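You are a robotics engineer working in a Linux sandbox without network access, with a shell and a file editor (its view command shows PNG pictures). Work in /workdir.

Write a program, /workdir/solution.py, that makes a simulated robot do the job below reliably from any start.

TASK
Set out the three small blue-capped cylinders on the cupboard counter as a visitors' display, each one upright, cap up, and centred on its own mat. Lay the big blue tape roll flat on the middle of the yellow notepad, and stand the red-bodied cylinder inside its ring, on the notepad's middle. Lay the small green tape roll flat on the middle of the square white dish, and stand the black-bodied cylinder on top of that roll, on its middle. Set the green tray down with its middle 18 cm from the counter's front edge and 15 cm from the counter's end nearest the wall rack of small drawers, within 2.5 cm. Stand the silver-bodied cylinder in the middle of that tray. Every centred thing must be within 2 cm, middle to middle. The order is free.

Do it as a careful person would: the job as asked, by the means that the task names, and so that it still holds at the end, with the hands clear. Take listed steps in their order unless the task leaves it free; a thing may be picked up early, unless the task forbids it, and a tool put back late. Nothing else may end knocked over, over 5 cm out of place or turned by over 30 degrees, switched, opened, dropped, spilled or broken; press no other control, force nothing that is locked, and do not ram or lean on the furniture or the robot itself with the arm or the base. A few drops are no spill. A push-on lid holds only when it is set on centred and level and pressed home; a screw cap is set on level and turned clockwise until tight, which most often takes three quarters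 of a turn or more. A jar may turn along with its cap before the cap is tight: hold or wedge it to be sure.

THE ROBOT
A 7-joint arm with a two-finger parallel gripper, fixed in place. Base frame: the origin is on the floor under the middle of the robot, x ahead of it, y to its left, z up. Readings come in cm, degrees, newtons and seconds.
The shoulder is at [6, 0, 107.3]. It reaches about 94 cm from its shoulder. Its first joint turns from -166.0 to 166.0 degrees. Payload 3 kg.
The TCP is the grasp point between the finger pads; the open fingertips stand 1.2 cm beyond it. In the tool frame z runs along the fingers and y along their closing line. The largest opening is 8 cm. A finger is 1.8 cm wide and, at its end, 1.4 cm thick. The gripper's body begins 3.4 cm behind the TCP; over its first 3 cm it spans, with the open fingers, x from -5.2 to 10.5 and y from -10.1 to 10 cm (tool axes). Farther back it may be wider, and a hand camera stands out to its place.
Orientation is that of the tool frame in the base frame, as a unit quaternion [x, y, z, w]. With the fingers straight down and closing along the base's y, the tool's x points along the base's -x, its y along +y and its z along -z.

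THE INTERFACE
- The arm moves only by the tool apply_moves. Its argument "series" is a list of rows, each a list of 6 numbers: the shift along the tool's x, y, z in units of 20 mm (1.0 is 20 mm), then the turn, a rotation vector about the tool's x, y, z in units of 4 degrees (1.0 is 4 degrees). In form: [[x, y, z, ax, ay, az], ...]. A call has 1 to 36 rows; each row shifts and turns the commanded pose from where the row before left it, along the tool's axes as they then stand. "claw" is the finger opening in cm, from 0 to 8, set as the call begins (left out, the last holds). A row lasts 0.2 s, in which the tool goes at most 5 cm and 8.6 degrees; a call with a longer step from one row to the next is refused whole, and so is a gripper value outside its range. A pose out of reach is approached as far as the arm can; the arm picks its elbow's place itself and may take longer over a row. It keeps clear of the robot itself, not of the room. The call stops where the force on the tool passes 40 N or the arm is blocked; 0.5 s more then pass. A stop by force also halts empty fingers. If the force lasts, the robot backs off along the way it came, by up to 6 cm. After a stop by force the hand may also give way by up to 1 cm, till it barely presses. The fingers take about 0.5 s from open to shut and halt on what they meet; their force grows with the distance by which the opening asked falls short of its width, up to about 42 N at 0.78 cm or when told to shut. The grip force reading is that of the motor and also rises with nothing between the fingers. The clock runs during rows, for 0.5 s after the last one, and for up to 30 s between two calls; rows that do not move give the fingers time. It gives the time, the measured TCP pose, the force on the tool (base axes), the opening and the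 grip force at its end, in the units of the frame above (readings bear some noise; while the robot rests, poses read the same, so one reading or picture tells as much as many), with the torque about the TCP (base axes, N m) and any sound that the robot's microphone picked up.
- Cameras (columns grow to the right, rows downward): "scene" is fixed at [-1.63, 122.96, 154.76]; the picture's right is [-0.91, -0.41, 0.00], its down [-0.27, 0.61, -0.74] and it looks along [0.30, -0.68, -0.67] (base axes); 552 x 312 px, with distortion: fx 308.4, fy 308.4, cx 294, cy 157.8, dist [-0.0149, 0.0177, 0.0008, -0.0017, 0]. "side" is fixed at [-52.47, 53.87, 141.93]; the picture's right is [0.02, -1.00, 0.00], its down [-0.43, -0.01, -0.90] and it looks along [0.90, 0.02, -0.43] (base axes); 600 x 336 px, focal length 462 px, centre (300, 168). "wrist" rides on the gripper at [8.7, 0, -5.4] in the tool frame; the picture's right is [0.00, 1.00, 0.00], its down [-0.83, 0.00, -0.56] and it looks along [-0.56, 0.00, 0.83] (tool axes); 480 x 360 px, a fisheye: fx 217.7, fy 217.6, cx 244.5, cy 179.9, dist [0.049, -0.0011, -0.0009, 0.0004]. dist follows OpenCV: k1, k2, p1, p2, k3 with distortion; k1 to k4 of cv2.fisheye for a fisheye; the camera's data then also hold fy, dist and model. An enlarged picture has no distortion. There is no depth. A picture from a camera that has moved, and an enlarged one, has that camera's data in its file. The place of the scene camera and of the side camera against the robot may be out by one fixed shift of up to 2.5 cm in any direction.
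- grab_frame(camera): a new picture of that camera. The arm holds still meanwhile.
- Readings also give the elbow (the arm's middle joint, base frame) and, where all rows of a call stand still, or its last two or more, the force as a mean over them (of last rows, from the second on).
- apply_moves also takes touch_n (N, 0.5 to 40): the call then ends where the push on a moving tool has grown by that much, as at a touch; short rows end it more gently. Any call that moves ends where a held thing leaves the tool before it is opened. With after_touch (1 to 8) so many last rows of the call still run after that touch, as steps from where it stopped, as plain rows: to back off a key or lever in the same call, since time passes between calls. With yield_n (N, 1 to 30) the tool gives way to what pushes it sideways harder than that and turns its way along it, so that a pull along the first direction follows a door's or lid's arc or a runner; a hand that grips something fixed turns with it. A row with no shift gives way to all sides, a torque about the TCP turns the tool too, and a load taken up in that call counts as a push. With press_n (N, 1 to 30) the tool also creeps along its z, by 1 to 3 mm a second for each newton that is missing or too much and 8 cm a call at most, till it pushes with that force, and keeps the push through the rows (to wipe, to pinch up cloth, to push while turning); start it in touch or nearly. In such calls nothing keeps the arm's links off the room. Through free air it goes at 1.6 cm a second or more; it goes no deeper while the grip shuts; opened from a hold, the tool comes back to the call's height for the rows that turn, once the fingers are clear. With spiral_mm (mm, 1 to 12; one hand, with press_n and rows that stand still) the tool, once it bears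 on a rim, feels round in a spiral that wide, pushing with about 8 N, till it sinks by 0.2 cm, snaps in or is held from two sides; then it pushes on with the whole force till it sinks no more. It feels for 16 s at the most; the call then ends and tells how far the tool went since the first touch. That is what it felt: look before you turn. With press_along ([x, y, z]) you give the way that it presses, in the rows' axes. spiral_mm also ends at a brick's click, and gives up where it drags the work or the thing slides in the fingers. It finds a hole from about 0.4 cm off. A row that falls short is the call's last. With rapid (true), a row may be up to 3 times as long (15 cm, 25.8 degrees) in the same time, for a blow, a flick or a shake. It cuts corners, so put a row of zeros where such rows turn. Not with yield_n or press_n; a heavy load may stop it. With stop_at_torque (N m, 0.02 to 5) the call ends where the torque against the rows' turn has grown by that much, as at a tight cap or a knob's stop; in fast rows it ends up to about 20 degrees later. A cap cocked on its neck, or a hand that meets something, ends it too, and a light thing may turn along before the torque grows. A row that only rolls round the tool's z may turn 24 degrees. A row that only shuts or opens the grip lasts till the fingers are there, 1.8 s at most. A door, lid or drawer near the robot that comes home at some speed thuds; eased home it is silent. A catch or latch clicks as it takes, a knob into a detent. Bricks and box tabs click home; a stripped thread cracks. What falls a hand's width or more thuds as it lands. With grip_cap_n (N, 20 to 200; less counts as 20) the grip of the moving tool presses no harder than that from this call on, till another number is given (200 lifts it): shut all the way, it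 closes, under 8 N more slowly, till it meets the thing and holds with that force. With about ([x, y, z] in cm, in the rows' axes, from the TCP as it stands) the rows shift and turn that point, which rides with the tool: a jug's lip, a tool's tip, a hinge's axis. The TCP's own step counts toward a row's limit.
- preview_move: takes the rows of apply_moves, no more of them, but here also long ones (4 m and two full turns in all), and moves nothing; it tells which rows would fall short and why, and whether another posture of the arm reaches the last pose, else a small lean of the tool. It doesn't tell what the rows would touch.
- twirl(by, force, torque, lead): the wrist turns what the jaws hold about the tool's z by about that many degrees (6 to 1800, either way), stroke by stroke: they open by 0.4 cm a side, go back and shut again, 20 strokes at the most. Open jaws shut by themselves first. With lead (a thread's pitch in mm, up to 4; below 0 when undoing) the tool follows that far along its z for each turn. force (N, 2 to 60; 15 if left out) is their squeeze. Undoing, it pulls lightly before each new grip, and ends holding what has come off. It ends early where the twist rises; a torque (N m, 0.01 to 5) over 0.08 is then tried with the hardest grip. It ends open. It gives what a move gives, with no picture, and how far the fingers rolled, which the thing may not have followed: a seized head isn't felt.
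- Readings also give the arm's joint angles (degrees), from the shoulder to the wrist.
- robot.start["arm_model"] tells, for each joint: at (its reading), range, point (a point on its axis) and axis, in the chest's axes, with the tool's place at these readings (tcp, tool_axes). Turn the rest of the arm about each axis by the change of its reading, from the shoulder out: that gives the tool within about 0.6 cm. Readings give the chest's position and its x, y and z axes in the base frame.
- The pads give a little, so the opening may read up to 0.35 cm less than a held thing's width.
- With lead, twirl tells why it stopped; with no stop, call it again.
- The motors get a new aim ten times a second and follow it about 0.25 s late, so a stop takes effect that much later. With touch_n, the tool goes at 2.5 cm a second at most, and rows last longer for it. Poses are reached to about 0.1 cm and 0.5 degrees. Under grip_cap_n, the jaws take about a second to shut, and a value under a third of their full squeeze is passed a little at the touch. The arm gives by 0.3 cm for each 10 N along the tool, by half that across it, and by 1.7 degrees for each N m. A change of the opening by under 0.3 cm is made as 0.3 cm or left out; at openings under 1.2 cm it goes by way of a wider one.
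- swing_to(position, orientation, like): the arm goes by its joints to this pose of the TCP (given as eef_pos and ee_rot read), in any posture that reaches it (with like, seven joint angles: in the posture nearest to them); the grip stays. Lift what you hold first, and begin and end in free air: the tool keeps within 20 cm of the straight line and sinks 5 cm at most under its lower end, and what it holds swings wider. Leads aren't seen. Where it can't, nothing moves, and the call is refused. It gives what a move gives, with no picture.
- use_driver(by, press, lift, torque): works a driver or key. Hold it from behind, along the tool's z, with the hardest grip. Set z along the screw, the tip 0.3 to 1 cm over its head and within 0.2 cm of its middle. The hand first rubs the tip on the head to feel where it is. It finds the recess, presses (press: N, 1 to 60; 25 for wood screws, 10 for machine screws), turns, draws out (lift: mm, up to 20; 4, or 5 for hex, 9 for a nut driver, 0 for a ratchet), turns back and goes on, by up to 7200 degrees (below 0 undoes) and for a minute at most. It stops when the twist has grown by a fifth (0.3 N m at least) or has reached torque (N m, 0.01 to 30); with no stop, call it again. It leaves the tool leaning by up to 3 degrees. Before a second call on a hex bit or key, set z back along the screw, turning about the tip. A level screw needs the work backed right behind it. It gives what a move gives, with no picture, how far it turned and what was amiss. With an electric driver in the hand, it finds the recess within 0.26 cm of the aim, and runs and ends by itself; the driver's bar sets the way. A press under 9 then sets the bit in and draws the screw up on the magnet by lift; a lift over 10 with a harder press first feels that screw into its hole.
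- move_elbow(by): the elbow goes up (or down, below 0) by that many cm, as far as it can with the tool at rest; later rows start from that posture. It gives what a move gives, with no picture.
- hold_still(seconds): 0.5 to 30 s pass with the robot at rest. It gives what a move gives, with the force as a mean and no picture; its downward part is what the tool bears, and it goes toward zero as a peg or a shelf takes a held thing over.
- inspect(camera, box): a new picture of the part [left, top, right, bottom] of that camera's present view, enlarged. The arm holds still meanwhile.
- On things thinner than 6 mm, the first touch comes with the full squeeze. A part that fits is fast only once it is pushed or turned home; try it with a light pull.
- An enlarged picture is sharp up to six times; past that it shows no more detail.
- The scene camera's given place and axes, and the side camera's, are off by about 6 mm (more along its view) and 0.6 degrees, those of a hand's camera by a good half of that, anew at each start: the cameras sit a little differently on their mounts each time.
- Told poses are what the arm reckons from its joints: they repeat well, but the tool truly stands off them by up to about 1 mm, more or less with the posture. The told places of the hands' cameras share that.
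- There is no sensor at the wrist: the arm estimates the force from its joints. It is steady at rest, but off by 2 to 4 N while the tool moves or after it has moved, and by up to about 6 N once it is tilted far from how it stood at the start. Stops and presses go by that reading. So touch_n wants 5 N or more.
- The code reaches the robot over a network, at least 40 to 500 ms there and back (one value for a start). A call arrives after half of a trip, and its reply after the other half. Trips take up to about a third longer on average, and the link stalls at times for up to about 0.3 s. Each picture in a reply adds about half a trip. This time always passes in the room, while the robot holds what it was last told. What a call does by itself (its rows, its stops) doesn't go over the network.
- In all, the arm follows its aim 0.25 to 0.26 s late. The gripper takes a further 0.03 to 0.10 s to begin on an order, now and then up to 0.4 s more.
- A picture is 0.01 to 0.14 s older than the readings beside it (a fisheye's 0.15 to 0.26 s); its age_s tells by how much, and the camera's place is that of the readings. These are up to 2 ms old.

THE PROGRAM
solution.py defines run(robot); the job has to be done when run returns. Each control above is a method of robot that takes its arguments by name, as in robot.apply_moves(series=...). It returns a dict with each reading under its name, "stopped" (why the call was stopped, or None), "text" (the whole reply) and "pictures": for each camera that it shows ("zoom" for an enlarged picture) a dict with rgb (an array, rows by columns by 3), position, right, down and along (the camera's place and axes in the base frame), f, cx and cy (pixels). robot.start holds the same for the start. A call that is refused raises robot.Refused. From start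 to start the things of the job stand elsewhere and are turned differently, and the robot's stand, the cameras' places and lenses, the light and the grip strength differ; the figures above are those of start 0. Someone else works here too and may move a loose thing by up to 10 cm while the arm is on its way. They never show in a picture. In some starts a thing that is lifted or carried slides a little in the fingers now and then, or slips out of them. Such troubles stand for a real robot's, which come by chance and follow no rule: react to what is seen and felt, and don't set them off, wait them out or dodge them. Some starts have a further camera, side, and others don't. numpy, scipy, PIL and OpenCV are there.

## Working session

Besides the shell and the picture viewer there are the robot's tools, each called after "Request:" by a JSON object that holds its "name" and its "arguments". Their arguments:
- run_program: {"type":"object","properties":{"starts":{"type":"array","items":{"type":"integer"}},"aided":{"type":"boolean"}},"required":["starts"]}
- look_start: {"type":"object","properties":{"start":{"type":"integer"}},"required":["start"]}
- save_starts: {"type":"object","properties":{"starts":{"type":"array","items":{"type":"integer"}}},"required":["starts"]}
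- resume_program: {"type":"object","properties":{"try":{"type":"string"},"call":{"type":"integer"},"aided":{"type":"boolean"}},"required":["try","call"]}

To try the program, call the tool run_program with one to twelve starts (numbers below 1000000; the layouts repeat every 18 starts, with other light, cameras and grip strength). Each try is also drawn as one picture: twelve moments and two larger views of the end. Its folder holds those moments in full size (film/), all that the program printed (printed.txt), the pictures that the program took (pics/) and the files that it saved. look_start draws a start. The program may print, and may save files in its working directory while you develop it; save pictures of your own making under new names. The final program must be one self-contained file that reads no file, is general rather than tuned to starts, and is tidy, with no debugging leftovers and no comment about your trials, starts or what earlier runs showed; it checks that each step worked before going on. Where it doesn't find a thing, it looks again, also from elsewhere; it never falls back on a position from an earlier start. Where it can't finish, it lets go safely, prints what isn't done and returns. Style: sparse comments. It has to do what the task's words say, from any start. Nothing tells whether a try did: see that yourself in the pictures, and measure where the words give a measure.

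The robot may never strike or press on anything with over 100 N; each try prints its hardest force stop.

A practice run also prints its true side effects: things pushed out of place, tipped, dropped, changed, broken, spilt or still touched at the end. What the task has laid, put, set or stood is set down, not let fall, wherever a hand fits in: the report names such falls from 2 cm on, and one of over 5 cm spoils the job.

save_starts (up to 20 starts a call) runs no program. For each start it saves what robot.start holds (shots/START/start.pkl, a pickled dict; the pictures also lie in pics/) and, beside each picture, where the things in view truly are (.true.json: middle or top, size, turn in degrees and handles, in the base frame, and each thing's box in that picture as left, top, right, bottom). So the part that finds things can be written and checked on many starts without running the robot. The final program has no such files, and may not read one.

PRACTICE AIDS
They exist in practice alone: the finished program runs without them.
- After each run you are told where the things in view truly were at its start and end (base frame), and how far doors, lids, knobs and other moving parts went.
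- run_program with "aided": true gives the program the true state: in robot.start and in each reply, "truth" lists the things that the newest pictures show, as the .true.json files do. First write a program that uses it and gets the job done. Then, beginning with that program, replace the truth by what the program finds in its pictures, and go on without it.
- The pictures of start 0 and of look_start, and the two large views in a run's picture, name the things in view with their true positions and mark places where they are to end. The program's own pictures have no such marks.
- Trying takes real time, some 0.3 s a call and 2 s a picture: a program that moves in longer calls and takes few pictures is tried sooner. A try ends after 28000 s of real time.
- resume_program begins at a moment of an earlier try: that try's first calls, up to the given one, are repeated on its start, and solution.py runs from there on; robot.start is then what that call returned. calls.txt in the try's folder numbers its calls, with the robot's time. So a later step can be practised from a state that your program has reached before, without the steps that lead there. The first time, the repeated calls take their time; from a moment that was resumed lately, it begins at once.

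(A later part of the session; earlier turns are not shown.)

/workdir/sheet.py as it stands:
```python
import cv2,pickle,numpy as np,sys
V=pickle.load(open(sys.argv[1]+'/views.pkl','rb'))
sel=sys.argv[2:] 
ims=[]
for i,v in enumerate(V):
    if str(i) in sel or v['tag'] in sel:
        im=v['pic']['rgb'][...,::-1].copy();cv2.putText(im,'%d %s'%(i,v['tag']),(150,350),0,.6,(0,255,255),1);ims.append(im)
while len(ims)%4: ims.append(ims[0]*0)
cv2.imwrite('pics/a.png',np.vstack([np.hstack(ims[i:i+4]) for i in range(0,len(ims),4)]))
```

Request:
{"name": "run_program", "arguments": {"starts": [106,107], "aided": true}}

```text
start 106: the program ran to its end; ended at 541 s after 278 calls; force stops 0; side effects: cylinder silver tipped; cylinder silver piston tipped; cylinder silver spring tipped; picture: runs/012_start106/film.png
truly, at the start (base frame, cm): masking tape middle [33.4, 44.1, 90.7], turned 176.0 degrees; notepad middle [75.0, 20.0, 89.9], turned -90.0 degrees; finished large-bore cylinder middle [48.0, 21.0, 90.7], turned 180.0 degrees; insulating tape middle [39.5, -6.1, 90.4], turned 63.0 degrees; weighing dish top [34.7, 31.4, 89.8], turned -34.0 degrees; finished small-bore cylinder middle [48.0, 32.0, 90.7], turned -180.0 degrees; finished goods tray middle [68.2, -2.6, 90.2], turned -90.0 degrees; cupboard counter top [50.0, 25.0, 89.5], turned -180.0 degrees; finished large-bore cylinder middle [37.0, 22.0, 90.7], turned -180.0 degrees; finished goods tray top [68.2, -2.6, 89.8], turned -90.0 degrees; batch card middle [40.0, 10.0, 89.7], its own corners [[36.2, 16.3, 89.5], [36.2, 3.7, 89.5], [43.8, 3.7, 89.5], [43.8, 16.3, 89.5]], 100% lying open; rework drawer middle [82.2, -10.1, 114.1], slid to 0.0 (shut 0.0, open 10.5); bolts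 drawer middle [82.2, -0.7, 114.1], slid to 0.0 (shut 0.0, open 10.5); cylinder cap middle [48.0, 21.0, 92.0], turned 180.0 degrees; pistons drawer middle [82.2, 8.7, 114.1], slid to 0.0 (shut 0.0, open 10.5); cylinder cap middle [37.0, 22.0, 92.0], turned 180.0 degrees
truly, at the end (base frame, cm): masking tape middle [33.4, 44.1, 90.7], turned 176.0 degrees; notepad middle [75.0, 20.0, 89.9], turned -90.0 degrees; finished large-bore cylinder middle [51.6, 17.1, 90.7], turned 175.0 degrees; insulating tape middle [38.2, 29.9, 91.4], turned 62.0 degrees; weighing dish top [34.7, 31.4, 89.8], turned -34.0 degrees; finished small-bore cylinder middle [48.0, 32.0, 90.7], turned -180.0 degrees; finished goods tray middle [46.6, -6.7, 90.2], turned -90.0 degrees; cupboard counter top [50.0, 25.0, 89.5], turned -180.0 degrees; finished large-bore cylinder middle [33.3, -6.8, 91.2], turned -6.0 degrees; finished goods tray top [46.6, -6.7, 89.8], turned -90.0 degrees; weighing dish middle [34.7, 31.4, 90.0], turned -34.0 degrees; cylinder cap middle [48.0, 32.0, 92.0], turned 180.0 degrees; small piston middle [48.0, 32.0, 91.0], turned 150.0 degrees; cylinder cap middle [51.6, 17.1, 92.0], turned 175.0 degrees; large piston middle [51.7, 17.1, 91.0], turned 170.0 degrees; batch card middle [40.0, 10.0, 89.7], its own corners [[36.2, 16.3, 89.5], [36.2, 3.7, 89.5], [43.8, 3.7, 89.5], [43.8, 16.3, 89.5]], 100% lying open
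truly, parts that move: rework drawer slides from 0 (shut) to 105 (open) mm: 0 at the start, 0 to 0 on the way, 0 at the end; bolts drawer slides from 0 (shut) to 105 (open) mm: 0 at the start, 0 to 0 on the way, 0 at the end; pistons drawer slides from 0 (shut) to 105 (open) mm: 0 at the start, 0 to 0 on the way, 0 at the end; springs drawer slides from 0 (shut) to 105 (open) mm: 0 at the start, 0 to 0 on the way, 0 at the end
short.
Trying again: the arm stopped: it fell short.
Trying again: the arm stopped: it fell short.
Trying again: the arm stopped: it fell short.
Trying again: the arm stopped: it fell short.
Trying again: the arm stopped: it fell short.
Trying again: the arm stopped: it fell short.
Trying again: the arm stopped: it fell short.
Trying again: the arm stopped: it fell short.
Trying again: the arm stopped: it fell short.
Trying again: the arm stopped: it fell short.
Trying again: the arm stopped: it fell short.
Trying again: the arm stopped: it fell short.
Trying again: the arm stopped: it fell short.
Trying again: the arm stopped: it fell short.
Trying again: the arm stopped: it fell short.
Trying again: the arm stopped: it fell short.
Trying again: the arm stopped: it fell short.
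Trying again: the arm stopped: it fell short.
Trying again: the arm stopped: it fell short.
Trying again: the arm stopped: it fell short.
Trying again: the arm stopped: it fell short.
Trying again: the arm stopped: it fell short.
Trying again: the arm stopped: it fell short.
Trying again: the arm stopped: it fell short.
Trying again: the arm stopped: it fell short.
Trying again: the arm stopped: it fell short.
Trying again: the arm stopped: it fell short.
Trying again: the arm stopped: it fell short.
Trying again: the arm stopped: it fell short.
Trying again: the arm stopped: it fell short.
Trying again: the arm stopped: it fell short.
Trying again: the arm stopped: it fell short.
Trying again: the arm stopped: it fell short.
Trying again: the arm stopped: it fell short.
Trying again: the arm stopped: it fell short.
Trying again: the arm stopped: it fell short.
Trying again: the arm stopped: it fell short.
Trying again: the arm stopped: it fell short.
Trying again: the arm stopped: it fell short.
Trying again: the arm stopped: it fell short.
Trying again: the arm stopped: it fell short.
Trying again: the arm stopped: it fell short.
Trying again: the arm stopped: it fell short.
Trying again: the arm stopped: it fell short.
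Trying again: the arm stopped: it fell short.
Trying again: the arm stopped: it fell short.
Trying again: the arm stopped: it fell short.
Trying again: the arm stopped: it fell short.
Trying again: the arm stopped: it fell short.
Trying again: the arm stopped: it fell short.
Trying again: the arm stopped: it fell short.
Could not draw back: the arm stopped: it fell short.
Not in place: green tape roll, silver cylinder, red cylinder, blue tape roll, black cylinder.

start 107: the program ran to its end; ended at 895 s after 423 calls; force stops 0; side effects: none; picture: runs/012_start107/film.png
truly, at the start (base frame, cm): masking tape middle [7.8, 65.8, 90.7], turned -135.0 degrees; notepad middle [49.5, 70.7, 89.9], turned -45.0 degrees; finished large-bore cylinder middle [29.7, 52.3, 90.7], turned -135.0 degrees; insulating tape middle [40.4, 30.3, 90.4], turned 19.0 degrees; weighing dish top [12.4, 51.1, 89.8], turned 91.0 degrees; finished small-bore cylinder middle [21.9, 60.1, 90.7], turned -135.0 degrees; finished goods tray middle [59.0, 48.9, 90.2], turned -45.0 degrees; cupboard counter top [28.3, 56.6, 89.5], turned -135.0 degrees; finished large-bore cylinder middle [21.2, 45.3, 90.7], turned -135.0 degrees; finished goods tray top [59.0, 48.9, 89.8], turned -45.0 degrees; cylinder cap middle [21.2, 45.3, 92.0], turned -135.0 degrees; cylinder cap middle [21.9, 60.1, 92.0], turned -135.0 degrees; cylinder cap middle [29.7, 52.3, 92.0], turned -135.0 degrees; weighing dish middle [12.4, 51.1, 90.0], turned 91.0 degrees; batch card middle [31.8, 38.9, 89.7], its own corners [[24.6, 40.7, 89.5], [33.6, 31.7, 89.5], [39.0, 37.1, 89.5], [30.0, 46.1, 89.5]], 100% lying open; sponge middle [-1.4, 76.4, 91.1]
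truly, at the end (base frame, cm): masking tape middle [48.6, 71.3, 91.5], turned -165.0 degrees; notepad middle [49.5, 70.7, 89.9], turned -45.0 degrees; finished large-bore cylinder middle [49.5, 70.7, 91.5], turned -132.0 degrees; insulating tape middle [12.4, 51.2, 90.7], turned 104.0 degrees; weighing dish top [12.4, 51.3, 89.8], turned 91.0 degrees; finished small-bore cylinder middle [12.4, 51.2, 92.9], turned -135.0 degrees; finished goods tray middle [48.0, 31.5, 90.2], turned -45.0 degrees; cupboard counter top [28.3, 56.6, 89.5], turned -135.0 degrees; finished large-bore cylinder middle [47.9, 31.2, 91.0], turned 126.0 degrees; finished goods tray top [48.0, 31.5, 89.8], turned -45.0 degrees; cylinder cap middle [47.9, 31.2, 92.3], turned 126.0 degrees; large piston middle [47.9, 31.1, 91.3], turned 78.0 degrees; batch card middle [31.8, 38.9, 89.7], its own corners [[24.6, 40.7, 89.5], [33.6, 31.8, 89.5], [39.0, 37.2, 89.5], [30.0, 46.1, 89.5]], 100% lying open; cylinder cap middle [12.4, 51.2, 94.2], turned -135.0 degrees; weighing dish middle [12.4, 51.3, 90.0], turned 91.0 degrees
truly, parts that move: bolts drawer slides from 0 (shut) to 105 (open) mm: 0 at the start, 0 to 0 on the way, 0 at the end; rework drawer slides from 0 (shut) to 105 (open) mm: 0 at the start, 0 to 0 on the way, 0 at the end; pistons drawer slides from 0 (shut) to 105 (open) mm: 0 at the start, 0 to 0 on the way, 0 at the end; springs drawer slides from 0 (shut) to 105 (open) mm: 0 at the start, 0 to 0 on the way, 0 at the end
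Trying again: test drop of roll.
Trying again: the green tape roll is no longer where it was.
Trying again: there is no room to set the green tape roll down.
Trying again: test drop of silver.
Trying again: the green tray is no longer where it was.
Trying again: test drop of red.
Trying again: there is no room to set the red cylinder down.
Trying again: test drop of ring.
Trying again: test drop of black.
Trying again: test drop of black.
Trying again: test drop of silver.
The display is set out.
```

```bash
cd /workdir; grep -v "^       [as]" runs/012_start106/log.txt | grep -v "^    fit\|load True\|search .* False" | cut -c1-220 | sed -n '15,90p'; grep -m3 -B6 -A3 "fell short" runs/012_start106/log.txt | cut -c1-260
```

```text
SURVEY z 89.50 [-0.17  0.36 -0.05 -0.36  0.15  0.26] corner [ 28.55 -20.93  89.5 ] ang 0.1 L 91.9 D 62.4 rack [53.7  24.65 21.8 ] {'tray': array([39.69, 18.31, -0.  ]), 'ring': array([ 5.  , 65.07, -0.  ]), 'roll': array
  look 7 t 40.6
    search dish True [ 6.25 52.39  0.  ]
PLAN roll [11.   14.85 -0.  ] -> [ 6.25 52.39  0.3 ] grip [0.  0.  2.1] yaw 80 open 8.0
  look 8 t 47.7
  look 9 t 50.4
  look 10 t 57.7
  look 11 t 65.6
  look 12 t 69.2
DROP roll [ 9.63 50.83  4.38]
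PRINT Trying again: test drop of roll.
  look 13 t 77.9
    search roll True [ 9.95 51.27  0.3 ]
PLAN roll [ 9.95 51.27  0.3 ] -> [ 6.23 52.32  0.3 ] grip [0.  0.  2.1] yaw 73 open 8.0
  look 14 t 80.7
  look 15 t 83.3
    LOSE roll
PRINT Trying again: the green tape roll is no longer where it was.
  look 16 t 88.1
    search roll True [ 9.94 51.25  0.3 ]
PLAN roll [ 9.94 51.25  0.3 ] -> [ 6.23 52.32  0.3 ] grip [0.  0.  2.1] yaw 58 open 8.0
  look 17 t 91.1
  look 18 t 93.7
    LOSE roll
PRINT Trying again: the green tape roll is no longer where it was.
  look 19 t 98.4
    search roll True [10.06 51.19  0.3 ]
PLAN tray [39.69 18.31 -0.  ] -> [18.  14.3  0. ] grip [ 0.   -5.55  1.7 ] yaw 90 open 3.0
  look 20 t 103.7
  look 21 t 106.4
  look 22 t 113.8
  look 23 t 118.8
  look 24 t 121.4
    lower True [-0.02 -0.04 -0.15]
  look 25 t 135.9
PLACED tray offset 0.78
PLAN silver [ 8.57 42.99 -0.  ] -> [17.93 14.22  0.3 ] grip [0.   0.   2.15] yaw 95 open 6.5
  look 26 t 140.2
  look 27 t 142.8
    LOSE roll
  look 28 t 150.5
  look 29 t 155.2
  look 30 t 159.8
DROP silver [11.45 14.18  4.44]
PRINT Trying again: test drop of silver.
  look 31 t 171.3
    search roll True [ 9.66 51.29  0.3 ]
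  look 32 t 176.8
  look 33 t 180.9
  look 34 t 185.1
  look 35 t 190.3
  look 36 t 195.5
    ASKEW silver False
      truth {'name': 'finished goods tray', 'centre': [46.6, -6.7, 90.2], 'yaw': -90.0, 'tilt': 0, 'foot_top_z': [89.5, 90.9]}
      truth {'name': 'finished large-bore cylinder', 'centre': [33.3, -6.8, 91.2], 'yaw': -6.0, 'tilt': 180, 'foot_top_z': [89.9, 92.4]}
      truth {'name': 'cylinder cap', 'centre': [33.3, -6.8, 89.9], 'yaw': -6.0, 'tilt': 180, 'foot_top_z': [89.5, 90.3]}
  look 37 t 201.7
  look 38 t 205.8
  look 39 t 210.9
  look 40 t 215.4
  look 41 t 219.9
  look 42 t 224.1
  look 43 t 229.3
  look 44 t 234.6
    ASKEW silver False
      truth {'name': 'finished goods tray', 'centre': [46.6, -6.7, 90.2], 'yaw': -90.0, 'tilt': 0, 'foot_top_z': [89.5, 90.9]}
      truth {'name': 'finished large-bore cylinder', 'centre': [33.3, -6.8, 91.2], 'yaw': -6.0, 'tilt': 180, 'foot_top_z': [89.9, 92.4]}
  look 45 t 239.0
  look 46 t 241.4
  look 47 t 245.6
  look 48 t 250.8
  look 49 t 256.0
    ASKEW silver False
      truth {'name': 'finished goods tray', 'centre': [46.6, -6.7, 90.2], 'yaw': -90.0, 'tilt': 0, 'foot_top_z': [89.5, 90.9]}
      truth {'name': 'finished large-bore cylinder', 'centre': [33.3, -6.8, 91.2], 'yaw': -6.0, 'tilt': 180, 'foot_top_z': [89.9, 92.4]}
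  look 50 t 262.4
    search silver False 
       apply 10 {} [27.07 35.24  6.98] yaw 197 tilt 29 gap 3.92 J [-108  -23  108  125 -120  -30  -57] F [-1.5, 1.3, -1.8]  
  look 79 t 423.6
    load True red [-1.22  0.01  2.24] axis [ 0.47  0.   -0.88]
    search silver False 
       apply 23 {} [37.97 38.16  7.01] yaw 196 tilt 29 gap 3.92 J [-153  -31  163   89 -162  -33  -14] F [-1.0, -0.7, -2.6]  
PRINT Trying again: the arm stopped: it fell short.
       apply 17 {} [17.97 36.23  7.  ] yaw 201 tilt 28 gap 3.92 J [ -52   -4   68  135 -162  -19  -20] F [0.0, -0.9, -2.8]  
  look 80 t 432.0
    load True red [-1.21  0.01  2.24] axis [ 0.47  0.   -0.88]
--
       apply 22 {'touch_n': 6} [23.06 38.    2.45] yaw 201 tilt 29 gap 3.92 J [-126  -12  135  133 -124  -16  -60] F [0.2, 0.2, -0.6] stopped in row 11: the force on the tool changed by as much as was asked; the commanded pose now lies on the row's line, as fa
    lower True [ 0.05 -0.01 -0.11]
       apply 4 {'claw': 5.32} [23.01 37.96  2.42] yaw 201 tilt 29 gap 5.32 J [-126  -12  135  133 -124  -16  -60] F [-0.3, 0.0, -2.3]  
       apply 7 {} [21.15 37.28  6.27] yaw 201 tilt 29 gap 5.32 J [ -99   -8  110  132 -144  -20  -38] F [0.7, -0.1, -2.7]  
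       apply 6 {} [21.03 37.31 11.  ] yaw 201 tilt 29 gap 5.32 J [ -73  -12   82  129 -145  -28  -36] F [-1.4, 0.1, -1.5]  
       apply 10 {'claw': 8} [20.1  37.18 12.84] yaw 198 tilt 25 gap 8.0 J [ -69   -8   84  124 -163  -33  -14] F [-0.5, 1.2, -2.7]  
PRINT Trying again: the arm stopped: it fell short.
       apply 9 {'claw': 8} [19.99 37.16 12.94] yaw 198 tilt 25 gap 8.0 J [ -68   -8   83  124 -163  -33  -14] F [-0.4, -0.4, -1.9]  
PRINT Trying again: the arm stopped: it fell short.
       apply 9 {'claw': 8} [19.88 37.13 12.95] yaw 198 tilt 25 gap 8.0 J [ -66   -8   81  124 -163  -33  -14] F [-1.3, -1.2, -1.4]  
PRINT Trying again: the arm stopped: it fell short.
       apply 9 {'claw': 8} [19.77 37.09 12.95] yaw 198 tilt 25 gap 8.0 J [ -66   -9   80  125 -162  -33  -14] F [0.0, 0.3, -0.6]  
```

```bash
cd /workdir; grep "^       [as]\|^PLAN" runs/012_start106/log.txt | sed 's/ F \[.*//; s/gap [0-9.]* //; s/{[^}]*}//' | cut -c1-130 | awk 'NR>60 && NR<175' | awk 'NR%2==0 || /PLAN|swing/'
```

```text
       apply 24  [ 4.05  9.72 23.98] yaw 41 tilt -0 J [-10 -52 -10 152  -7  79 -56]
       apply 18  [ 5.33 35.87 23.95] yaw 50 tilt -0 J [ 11 -47  14 149  10  76 -32]
       apply 15  [ 5.48 59.47 10.98] yaw -12 tilt -0 J [  4 -11  49 137  10  51  59]
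       apply 19  [ 7.89 58.24 11.  ] yaw 138 tilt -0 J [ 21  -8  30 136   5  50 -90]
       apply 6  [ 3.14 60.5  10.98] yaw 223 tilt 0 J [  29   -9   28  138    5   50 -170]
       apply 14  [ 3.53 59.3  10.99] yaw 173 tilt -0 J [  22  -11   33  140    8   50 -123]
       apply 19  [ 0.69 59.77 11.  ] yaw -7 tilt -0 J [ -3 -24  61 141  26  54  48]
       apply 11  [22.53 58.62 10.96] yaw -6 tilt 0 J [ -9  16  51 115 -15  56  56]
       apply 14  [22.8  57.6  11.01] yaw 33 tilt -0 J [-15  17  58 116 -18  56  18]
       apply 19  [25.25 59.22 11.07] yaw 214 tilt 0 J [ -27   47   80  106  -49   72 -145]
       apply 5  [41.28 56.99 11.04] yaw 202 tilt 25 J [ -24   50   68   96  -68   50 -135]
       apply 26  [39.84 55.87 10.98] yaw 22 tilt -15 J [ -7  33  44  96 -33  48  27]
       apply 21  [ 1.83 63.93 24.04] yaw 23 tilt -0 J [ -1 -22  55 122  19  72  23]
       apply 15  [17.66 85.8  11.02] yaw -10 tilt -15 J [ 41  45  33  68 -39  71  87]
       apply 26  [20.4  85.32 11.02] yaw 170 tilt 25 J [ 31  52  51  68 -64  77 -85]
       apply 32  [31.43 56.69 24.05] yaw 70 tilt -0 J [-11  25  55  87 -20  79 -24]
       swing 0  [ 6.53 48.52 24.1 ] yaw 80 tilt 0 J [ 34 -29   8 137   4  71 -40]
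PLAN red [19.6  41.95 -0.  ] -> [46.52 40.84  0.8 ] grip [-1.23  0.    2.05] yaw 207 open 6.5
       apply 26  [14.55 39.42 10.97] yaw 206 tilt 35 J [  37  -25  -22  167  -50    3 -143]
       apply 10  [19.4  41.87  2.41] yaw 206 tilt 35 J [ -32    5   63  162   19  -20 -196]
       apply 7  [19.35 41.83  6.75] yaw 207 tilt 35 J [ -14   -6   28  157  -60  -11 -130]
       apply 24  [46.57 40.7   6.98] yaw 197 tilt 33 J [  23   26   -7  111   13   10 -190]
       apply 13  [11.98 32.91  6.86] yaw 199 tilt 32 J [  22  -26  -20  174  -65   -1 -134]
       apply 10  [16.93 34.99  3.23] yaw 200 tilt 33 J [ -39  -10   48  168  -41  -19 -146]
       apply 4  [16.92 35.    2.47] yaw 200 tilt 33 J [ -43   -9   54  168  -35  -19 -151]
PLAN red [17.01 35.03  0.  ] -> [46.56 40.77  0.8 ] grip [-1.05  0.    2.12] yaw 200 open 6.5
       apply 4  [12.37 33.33 10.98] yaw 199 tilt 30 J [ -37  -26   39  151 -127  -30  -59]
       apply 10  [16.95 34.94  2.39] yaw 200 tilt 30 J [ -35   -1   44  146 -135   -8  -54]
       apply 7  [16.92 35.02  6.75] yaw 200 tilt 30 J [ -49  -12   56  145 -128  -19  -58]
       apply 23  [37.97 38.16  7.01] yaw 196 tilt 29 J [-153  -31  163   89 -162  -33  -14]
       apply 10  [22.96 37.99  6.92] yaw 201 tilt 28 J [-106  -12  116  127 -142  -23  -39]
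       apply 22  [23.06 38.    2.45] yaw 201 tilt 29 J [-126  -12  135  133 -124  -16  -60]
       apply 7  [21.15 37.28  6.27] yaw 201 tilt 29 J [ -99   -8  110  132 -144  -20  -38]
       apply 10  [20.1  37.18 12.84] yaw 198 tilt 25 J [ -69   -8   84  124 -163  -33  -14]
       apply 9  [19.88 37.13 12.95] yaw 198 tilt 25 J [ -66   -8   81  124 -163  -33  -14]
       apply 9  [19.78 37.09 12.96] yaw 198 tilt 25 J [ -66   -9   80  125 -162  -33  -14]
       apply 9  [19.48 37.09 13.  ] yaw 197 tilt 25 J [ -63  -10   77  125 -162  -33  -14]
       apply 9  [19.38 37.02 13.11] yaw 197 tilt 25 J [ -61  -10   76  125 -163  -33  -12]
       apply 14  [19.13 35.88 12.84] yaw 195 tilt 25 J [ -60  -10   73  126 -162  -33  -13]
       apply 12  [18.45 36.58 12.57] yaw 195 tilt 24 J [ -57  -10   73  127 -163  -33  -10]
       apply 12  [17.8  37.25 12.22] yaw 196 tilt 24 J [ -57  -11   73  128 -163  -33  -10]
       apply 12  [17.22 37.93 11.89] yaw 195 tilt 23 J [ -57  -12   74  128 -162  -33   -9]
       apply 11  [16.5  38.79 11.57] yaw 196 tilt 23 J [ -54  -11   74  128 -164  -32   -6]
       apply 11  [15.89 39.35 11.24] yaw 196 tilt 22 J [ -54  -11   75  129 -164  -33   -5]
       apply 10  [15.22 40.14 10.96] yaw 196 tilt 22 J [ -53  -12   75  129 -163  -33   -4]
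       apply 10  [14.83 40.63 10.68] yaw 196 tilt 22 J [ -54  -12   77  129 -163  -33   -4]
       apply 10  [14.36 41.   10.5 ] yaw 196 tilt 22 J [ -53  -13   76  130 -163  -32   -4]
       apply 10  [14.38 40.92 10.78] yaw 196 tilt 22 J [ -52  -13   75  130 -163  -33   -4]
       apply 10  [14.02 41.39 10.6 ] yaw 196 tilt 22 J [ -52  -14   76  130 -162  -33   -4]
       apply 4  [13.79 41.54 10.8 ] yaw 196 tilt 22 J [ -49  -13   74  130 -164  -33   -1]
       apply 9  [13.54 41.79 10.67] yaw 196 tilt 22 J [ -49  -13   74  130 -164  -33   -1]
       apply 9  [13.19 42.25 10.51] yaw 196 tilt 22 J [ -48  -13   74  131 -163  -32   -1]
       apply 4  [12.95 42.42 10.53] yaw 197 tilt 22 J [ -47  -14   74  131 -163  -33   -1]
       apply 9  [12.65 42.73 10.43] yaw 197 tilt 22 J [ -47  -14   74  131 -163  -32   -1]
       apply 9  [12.64 42.71 10.74] yaw 197 tilt 22 J [ -46  -14   73  131 -163  -33   -1]
       apply 8  [12.35 43.03 10.55] yaw 197 tilt 22 J [ -46  -14   73  131 -162  -33   -1]
       apply 4  [12.2  43.17 10.8 ] yaw 197 tilt 22 J [ -45  -15   72  131 -162  -33   -1]
       apply 8  [12.04 43.37 10.64] yaw 197 tilt 22 J [ -44  -14   73  131 -164  -33    2]
```

```bash
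cd /workdir; grep -v "^       [as]" runs/012_start107/log.txt | grep -v "^    fit\|load True\|search .* False\|  look" | cut -c1-200 | sed -n '9,120p'; python sheet.py runs/012_start106 13 14 15 33 34 35 36 40
```

```text
    search dish True [ 6.57 53.28  0.  ]
PLAN roll [11.75 18.7  -0.  ] -> [ 6.57 53.28  0.3 ] grip [0.  0.  2.1] yaw 131 open 8.0
DROP roll [ 8.76 55.22  4.39]
PRINT Trying again: test drop of roll.
    search roll True [ 7.69 54.36  0.3 ]
PLAN roll [ 7.69 54.36  0.3 ] -> [ 6.46 53.28  0.3 ] grip [0.  0.  2.1] yaw 128 open 8.0
    LOSE roll
PRINT Trying again: the green tape roll is no longer where it was.
    search roll True [ 7.7  54.36  0.3 ]
PLAN roll [ 7.7  54.36  0.3 ] -> [ 6.46 53.28  0.3 ] grip [0.  0.  2.1] yaw 248 open 8.0
PRINT Trying again: there is no room to set the green tape roll down.
    lower True [-0.02  0.05 -0.05]
PLAN tray [37.99 18.84 -0.  ] -> [18.  14.3  0. ] grip [ 0.   -5.55  1.7 ] yaw 135 open 3.0
    lower True [ 0.02 -0.14 -0.25]
PLACED tray offset 0.93
PLAN silver [ 8.64 42.87 -0.  ] -> [17.86 14.08  0.3 ] grip [0.   0.   2.15] yaw 131 open 6.5
DROP silver [13.11 14.16  4.35]
PRINT Trying again: test drop of silver.
    ASKEW silver True [16.41 14.04  1.65] [47.08 30.28 91.21] axis [0.73 0.68 0.01] lean 90
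      truth {'name': 'finished goods tray', 'centre': [48.1, 31.5, 90.2], 'yaw': -45.0, 'tilt': 0, 'foot_top_z': [89.5, 90.9]}
      truth {'name': 'finished large-bore cylinder', 'centre': [47.1, 30.2, 91.8], 'yaw': 133.0, 'tilt': 90, 'foot_top_z': [89.5, 94.0]}
      truth {'name': 'cylinder cap', 'centre': [48.0, 31.1, 91.8], 'yaw': 133.0, 'tilt': 90, 'foot_top_z': [89.5, 94.0]}
PLAN silver [14.96 14.08  1.64] -> [32. 14.  0.] grip [1.08 0.   1.92] yaw 43 open 6.5
    load False silver [1.12 0.   1.89] axis [-0.74  0.   -0.67]
    load False silver [1.12 0.   1.89] axis [-0.74  0.   -0.67]
    load False silver [1.12 0.   1.89] axis [-0.74  0.   -0.67]
    lower True [ 0.01 -0.03 -0.49]
PLACED silver offset inf
PLAN silver [32.05 13.84 -0.  ] -> [17.89 14.12  0.3 ] grip [0.   0.   2.15] yaw 38 open 6.5
    LOSE tray
PRINT Trying again: the green tray is no longer where it was.
    search tray True [18.05 14.6   0.  ]
    lower True [ 0.04 -0.02 -0.19]
PLAN red [19.7  41.92  0.  ] -> [46.65 40.93  0.8 ] grip [-1.23  0.    2.05] yaw 246 open 6.5
DROP red [32.22 40.93  4.39]
PRINT Trying again: test drop of red.
    search red True [29.89 41.14 -0.  ]
PLAN red [29.89 41.14 -0.  ] -> [46.59 40.93  0.8 ] grip [-1.23  0.    2.05] yaw 227 open 6.5
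PRINT Trying again: there is no room to set the red cylinder down.
    lower True [ 0.02 -0.04 -0.36]
PLAN red [22.99 40.96  0.  ] -> [46.59 40.93  0.8 ] grip [-1.23  0.    2.05] yaw 244 open 6.5
    lower True [-0.02 -0.02 -0.29]
PLACED red offset 0.11
PLAN ring [13.57 66.84  0.  ] -> [46.67 41.    0.8 ] grip [-0.93  4.7   1.9 ] yaw 268 open 4.0
DROP ring [42.82 43.34  4.43]
PRINT Trying again: test drop of ring.
    LOSE red
    ASKEW ring True [42.65 43.55  3.72] [44.88 69.71 93.28] axis [-0.32 -0.08  0.95] lean 19
      truth {'name': 'masking tape', 'centre': [44.9, 69.7, 93.3], 'yaw': -164.0, 'tilt': 19, 'foot_top_z': [90.2, 96.3]}
      truth {'name': 'finished large-bore cylinder', 'centre': [49.5, 70.7, 91.5], 'yaw': -132.0, 'tilt': 0, 'foot_top_z': [90.3, 92.8]}
      truth {'name': 'cylinder cap', 'centre': [49.5, 70.7, 92.8], 'yaw': -132.0, 'tilt': 0, 'foot_top_z': [92.4, 93.2]}
    search red True [46.61 41.01  0.8 ]
PLAN ring [43.   43.34  2.54] -> [20. 38.  0.] grip [ 0.   -4.7   2.15] yaw 211 open 4.0
    lower True [ 0.01  0.04 -0.14]
PLACED ring offset inf
PLAN ring [20.12 38.   -0.  ] -> [46.61 41.01  0.8 ] grip [-0.93  4.7   1.9 ] yaw 242 open 4.0
    lower True [ 0.05 -0.03 -0.16]
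PLACED ring offset 1.12
PLAN roll [ 8.02 80.05  0.  ] -> [ 7.58 52.26  0.3 ] grip [0.  0.  2.1] yaw 219 open 8.0
PLAN roll [ 8.04 80.36 -0.  ] -> [ 7.58 52.26  0.3 ] grip [0.  0.  2.1] yaw 219 open 8.0
    lower True [-0.    0.07 -0.07]
PLACED roll offset 0.10
PLAN black [19.53 52.83 -0.  ] -> [ 6.47 53.25  2.2 ] grip [0.   0.   2.15] yaw 135 open 6.5
DROP black [ 8.21 53.18  4.44]
PRINT Trying again: test drop of black.
    search black True [ 8.17 52.98  2.2 ]
PLAN black [ 8.17 52.98  2.2 ] -> [ 6.47 53.3   2.2 ] grip [0.   0.   2.15] yaw 127 open 6.5
DROP black [10.07 53.01  4.34]
PRINT Trying again: test drop of black.
    search black True [14.92 51.    0.  ]
PLAN black [14.92 51.    0.  ] -> [ 6.47 53.29  2.2 ] grip [0.   0.   2.15] yaw 46 open 6.5
    lower True [ 0.06  0.01 -0.08]
PLACED black offset 0.22
PLAN silver [38.01 16.96  0.  ] -> [18.05 14.6   0.3 ] grip [0.   0.   2.15] yaw 11 open 6.5
DROP silver [23.62 14.37  4.45]
PRINT Trying again: test drop of silver.
    ASKEW silver True [22.14 14.54  2.36] [50.78 34.67 91.92] axis [-0.31 -0.31  0.9 ] lean 26
      truth {'name': 'finished goods tray', 'centre': [48.0, 31.4, 90.2], 'yaw': -45.0, 'tilt': 0, 'foot_top_z': [89.5, 90.9]}
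      truth {'name': 'finished large-bore cylinder', 'centre': [50.9, 34.7, 91.8], 'yaw': 133.0, 'tilt': 25, 'foot_top_z': [89.8, 93.8]}
      truth {'name': 'cylinder cap', 'centre': [50.5, 34.4, 92.9], 'yaw': 133.0, 'tilt': 25, 'foot_top_z': [91.7, 94.2]}
PLAN silver [22.78 14.54  1.06] -> [32. 14.  0.] grip [0.   0.   2.15] yaw 45 open 6.5
    lower True [-0.05 -0.   -0.22]
PLACED silver offset inf
PLAN silver [31.7  14.01 -0.  ] -> [17.96 14.39  0.3 ] grip [0.   0.   2.15] yaw 83 open 6.5
    lower True [-0.03 -0.01 -0.2 ]
    LOSE tray
    search tray True [17.85 14.17 -0.  ]
PLACED silver offset 0.23
    LOSE tray
INSPECT {'roll': 0.1, 'tray': inf, 'silver': inf, 'red': 0.05, 'ring': 1.08, 'black': 0.23}
    search tray True [18.   14.23 -0.  ]
PRINT The display is set out.
CPU 27.6
```

View /workdir/pics/a.png

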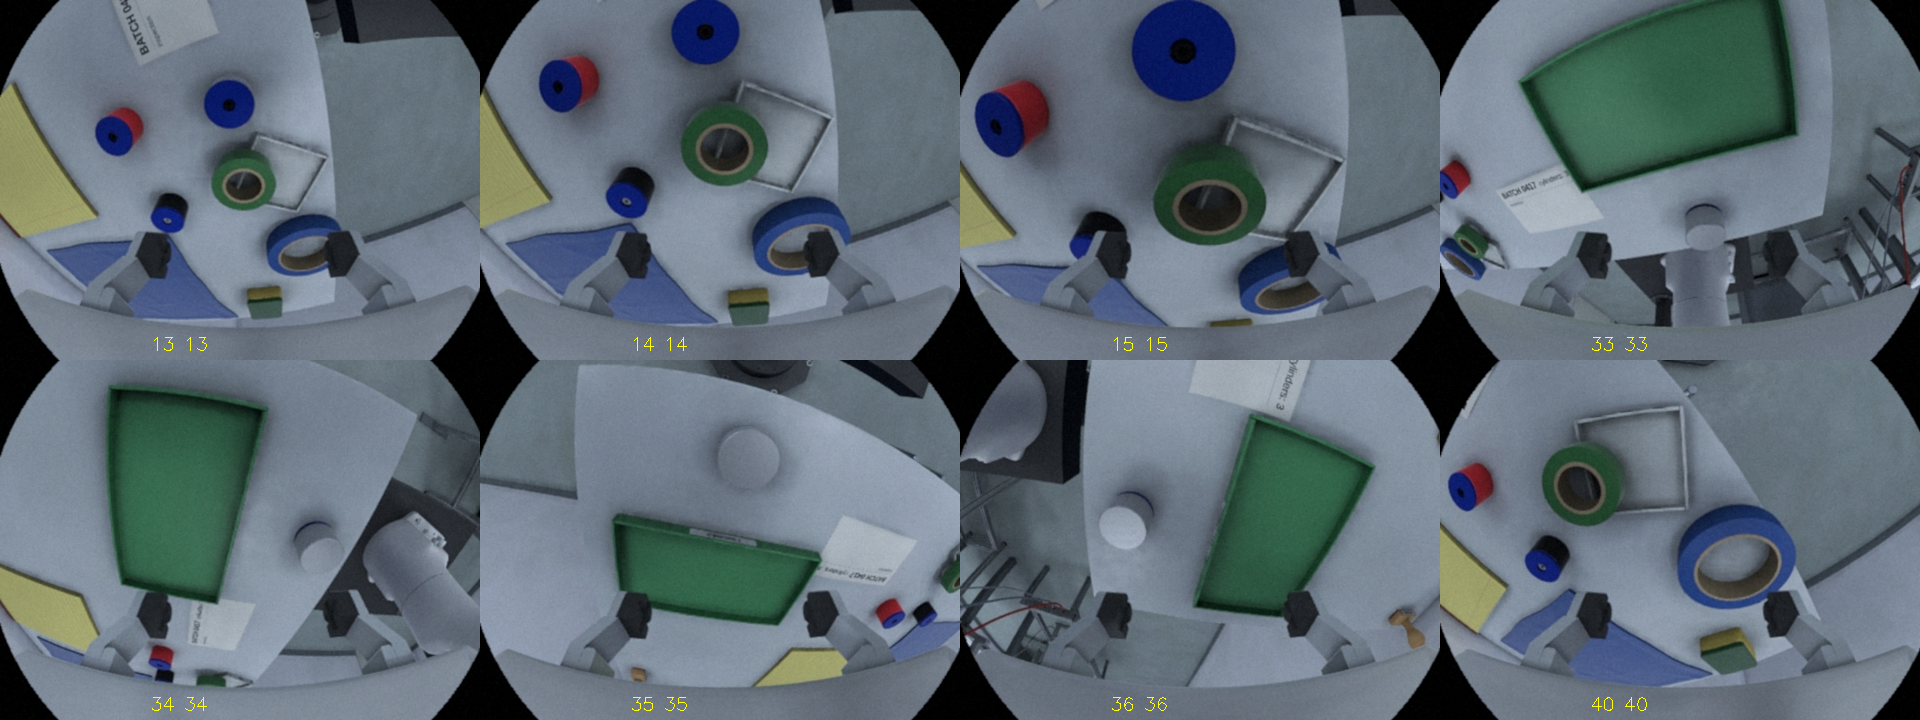

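```bash
cd /workdir; cat build.sh; wc -l dev/*.py; cat dev/geom.py dev/arm.py
```

```text
#!/bin/sh
cd /workdir/dev
cat geom.py arm.py view.py fit.py find.py scene.py job.py > ../solution.py
[ -n "$1" ] && cat trace.py >> ../solution.py
[ -n "$1" -a "$1" != dev ] && cat $1.py >> ../solution.py
cd .. && python -c "import ast;ast.parse(open('solution.py').read())" && wc -l solution.py
   82 dev/aided.py
   85 dev/aided2.py
   92 dev/arm.py
   33 dev/drops.py
  228 dev/find.py
  188 dev/fit.py
  163 dev/geom.py
  553 dev/job.py
  182 dev/scene.py
   63 dev/trace.py
  113 dev/view.py
 1782 total
import numpy as np
import cv2
from scipy import ndimage
from scipy.optimize import least_squares
from scipy.spatial.transform import Rotation

UP = np.array([0.0, 0.0, 1.0])
CYLINDERS = ("red", "black", "silver")

# Sizes in cm. A thing's frame lies in the middle of its underside.
SHAPES = {
    "ring": dict(r=5.6, hole=3.8, h=2.5),
    "roll": dict(r=3.1, hole=1.6, h=1.9),
    "tray": dict(half=(10.0, 5.75), wall=0.4, floor=0.3, h=1.4),
    "dish": dict(half=(4.0, 4.0), wall=0.4, floor=0.3, h=1.0),
    "pad": dict(half=(14.85, 10.5), h=0.8),
    "rack": dict(half=(8.7, 19.2), h=7.5),
}
SHAPES.update({name: dict(r=2.0, h=2.9) for name in CYLINDERS})


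def rot(axis, degrees):
    return Rotation.from_rotvec(np.radians(degrees) * np.asarray(axis, float)).as_matrix()


def unit(v):
    v = np.asarray(v, float)
    return v / np.maximum(np.linalg.norm(v, axis=-1, keepdims=True), 1e-9)


def heading(degrees):
    return np.array([np.cos(np.radians(degrees)), np.sin(np.radians(degrees)), 0.0])


def bearing(v):
    return float(np.degrees(np.arctan2(v[1], v[0])))


def wrap(degrees, about=0.0, period=360.0):
    return (degrees - about + period / 2) % period - period / 2 + about


def apart(a, b):
    return float(np.hypot(a[0] - b[0], a[1] - b[1]))


def box_points(lo, hi, step):
    axes = [np.linspace(a, b, max(2, int(np.ceil((b - a) / step)) + 1)) for a, b in zip(lo, hi)]
    pts = np.stack(np.meshgrid(*axes), -1).reshape(-1, 3)
    return pts[(np.isclose(pts, lo) | np.isclose(pts, hi)).any(1)]


def circle_points(r, heights, n=24):
    a = np.linspace(0, 2 * np.pi, n, endpoint=False)
    return np.vstack([np.c_[r * np.cos(a), r * np.sin(a), np.full(n, float(h))] for h in heights])


def join(a, b):
    """Signed distance to the overlap of two shapes that extend at right angles to each other."""
    return np.hypot(np.maximum(a, 0), np.maximum(b, 0)) + np.minimum(np.maximum(a, b), 0)


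class Thing:
    def __init__(self, name, p, R=None, shape=None):
        self.name = name
        self.p = np.array(p, float)
        self.R = np.eye(3) if R is None else np.array(R, float)
        self.shape = shape or SHAPES[name]

    @property
    def axis(self):
        return self.R[:, 2]

    @property
    def middle(self):
        return self.p + self.axis * self.shape["h"] / 2

    @property
    def top(self):
        upright = abs(self.R[2, 2])
        width = self.shape.get("r") or max(self.shape["half"])
        return self.middle[2] + upright * self.shape["h"] / 2 + width * np.sqrt(max(1 - upright ** 2, 0))

    @property
    def yaw(self):
        return bearing(self.R[:, 0])

    @property
    def lean(self):
        return float(np.degrees(np.arccos(np.clip(self.R[2, 2], -1, 1))))

    def at(self, p, R=None):
        return Thing(self.name, p, self.R if R is None else R, self.shape)

    def level(self, z):
        return self.at([*self.middle[:2], z], rot(UP, self.yaw))

    def points(self):
        s = self.shape
        if "r" in s:
            local = circle_points(s["r"], (0, s["h"]))
            if "hole" in s:
                local = np.vstack([local, circle_points(s["hole"], (0,))])
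        else:
            local = box_points([-s["half"][0], -s["half"][1], 0], [*s["half"], s["h"]], 1.5)
        return local @ self.R.T + self.p

    def distance(self, pts):
        s = self.shape
        q = (pts - self.p) @ self.R
        tall = np.abs(q[..., 2] - s["h"] / 2) - s["h"] / 2
        if "r" in s:
            r = np.hypot(q[..., 0], q[..., 1])
            return join(np.maximum(r - s["r"], s["hole"] - r) if "hole" in s else r - s["r"], tall)
        wide = join(np.abs(q[..., 0]) - s["half"][0], np.abs(q[..., 1]) - s["half"][1])
        if "wall" not in s:
            return join(wide, tall)
        floor = join(wide, np.abs(q[..., 2] - s["floor"] / 2) - s["floor"] / 2)
        return np.minimum(floor, join(np.maximum(wide, -wide - s["wall"]), tall))


class Pose:
    """A tool pose. At tilt 0 the fingers point down and the camera looks along yaw;
    tilt leans the fingers about their closing line so that the camera rises."""

    def __init__(self, p, yaw, tilt=0.0):
        self.p, self.yaw, self.tilt = np.array(p, float), float(yaw), float(tilt)
        self.R = rot(UP, yaw) @ rot([0, 1, 0], 180 + tilt)

    def shifted(self, d):
        return Pose(self.p + d, self.yaw, self.tilt)

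    def at_height(self, z):
        return Pose([self.p[0], self.p[1], z], self.yaw, self.tilt)

    def toward(self, other, s):
        return Pose(self.p + s * (other.p - self.p), self.yaw + s * (other.yaw - self.yaw),
                    self.tilt + s * (other.tilt - self.tilt))

    def steps_to(self, other, cm, degrees):
        turn = np.hypot(other.yaw - self.yaw, other.tilt - self.tilt)
        return max(np.linalg.norm(other.p - self.p) / cm, turn / degrees)


# The hand in the tool frame.
PAD_MIDDLE = 0.3
CAMERA = np.array([8.7, 0.0, -5.4])
PALM = np.vstack([
    box_points([-1.9, -10.2, -6.0], [1.9, 10.2, -3.4], 1.3),
    box_points([-2.4, -10.2, -11.0], [2.4, 10.4, -7.0], 2.5),
    box_points([-5.2, -2.1, -8.3], [-3.0, 2.1, -4.5], 1.4),
    box_points([-1.3, -1.4, -1.2], [1.3, 1.4, 1.2], 1.3) @ rot([0, 1, 0], 34) + [9.25, 0, -6.65],
    box_points([-2.8, -9.0, -16.5], [2.8, -3.0, -11.0], 2.8),
    box_points([-1.0, 4.0, -13.3], [1.0, 10.2, -11.0], 2.5),
    circle_points(4.5, np.arange(-29.0, -10.0, 1.5), 16)])
FINGER = np.vstack([box_points([-0.9, 0, -0.6], [0.9, 1.45, 1.2], 0.5)] + [
    box_points([-1.0, 0.85 + out, z], [1.0, 1.45 + out, z], 0.5)
    for z, out in ((-1.0, 0.26), (-1.45, 0.55), (-1.9, 0.85), (-2.3, 1.1), (-2.9, 1.1))])


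def finger_points(gap):
    one = FINGER + [0, gap / 2, 0]
    return np.vstack([one, one * [1, -1, 1]])


class Trouble(Exception):
    """A step did not go as planned."""


class Arm:
    def __init__(self, robot):
        self.robot = robot
        self.state = robot.start
        self.shoulder = np.array(robot.start["chest position"]) + robot.start["arm_model"]["point"][0]
        self.pose = self.measured()

    @property
    def tcp(self):
        return np.array(self.state["eef_pos"], float)

    @property
    def axes(self):
        return Rotation.from_quat(self.state["ee_rot"]).as_matrix()

    @property
    def gap(self):
        return float(self.state["finger_gap"])

    def measured(self):
        R = self.axes
        yaw = wrap(bearing(R[:, 1]) - 90, self.azimuth(self.tcp) + 45)
        return Pose(self.tcp, yaw, -np.degrees(np.arctan2(R[:, 2] @ heading(yaw), -R[2, 2])))

    def azimuth(self, p):
        return bearing(p - self.shoulder)

    def polar(self, radius, azimuth, rise):
        return self.shoulder + radius * heading(azimuth) + rise * UP

    def strain(self, pose):
        """How awkward the pose is for the arm; infinite out of reach."""
        flange = pose.p - 20.7 * pose.R[:, 2] - self.shoulder
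        along = flange @ pose.R[:, 2]
        stretch = np.hypot(along, np.sqrt(max(flange @ flange - along ** 2, 0.0)) - 8.8)
        inside = min(apart(flange, [0, 0]) - 21, apart(pose.p, self.shoulder) - 23)
        roll = pose.yaw - self.azimuth(pose.p)
        if stretch > 69 or inside < 0 or not -100 <= roll <= 200:
            return np.inf
        sideways = abs(pose.tilt * np.sin(np.radians(roll)))
        return float(ramp(stretch, 63, 69) + ramp(-inside, -6, 0) + ramp(abs(roll - 50), 115, 150) / 2 + (sideways / 12) ** 2)

    def call(self, control, **arguments):
        try:
            self.state = getattr(self.robot, control)(**arguments)
        except self.robot.Refused as refusal:
            raise Trouble(f"{control} was refused: {refusal}") from None
        return self.state["stopped"]

    def move(self, path, pace=3.0, **options):
        """Follows the poses at about pace cm a row. Returns why it stopped short, or None."""
        rows, p, R, last = [], self.tcp, self.axes, self.pose
        for goal in path:
            count = int(np.ceil(1.3 * last.steps_to(goal, pace, min(7.5, 4.0 * pace)))) + 1
            for t in np.arange(1, count + 1) / count:
                pose = last.toward(goal, 0.45 * t + 0.55 * t * t * (3 - 2 * t))
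                turn = Rotation.from_matrix(R.T @ pose.R).as_rotvec(degrees=True)
                parts = int(max(np.linalg.norm(turn) / 8.3, np.linalg.norm(pose.p - p) / 4.8)) + 1
                for _ in range(parts):
                    rows.append([float(x) for x in np.r_[(pose.p - p) @ R / 2, turn / 4] / parts])
                    R = R @ Rotation.from_rotvec(turn / parts, degrees=True).as_matrix()
                p = pose.p
            last = goal
        rows += [[0.0] * 6] * 2
        stopped = None
        while rows and not stopped:
            stopped, rows = self.call("apply_moves", series=rows[:36], **options), rows[36:]
            self.pose = self.measured()
        if not stopped and self.pose.steps_to(last, 0.7, 3.0) > 1:
            stopped = "it fell short"
        if not stopped:
            self.pose = last
        return stopped

    def grip(self, gap):
        self.call("apply_moves", series=[[0.0] * 6] * 4, claw=float(np.clip(gap, 0, 8)))

    @property
    def twisted(self):
        return abs(self.state["joint angles"][2]) > 30

    def untwist(self):
        joints, azimuth = self.state["joint angles"], self.azimuth(self.tcp)
        like = [azimuth, joints[1], 0.0, joints[3], 0.0, joints[5], azimuth - self.pose.yaw]
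        self.call("swing_to", position=self.state["eef_pos"], orientation=self.state["ee_rot"], like=like)
        self.pose = self.measured()
```

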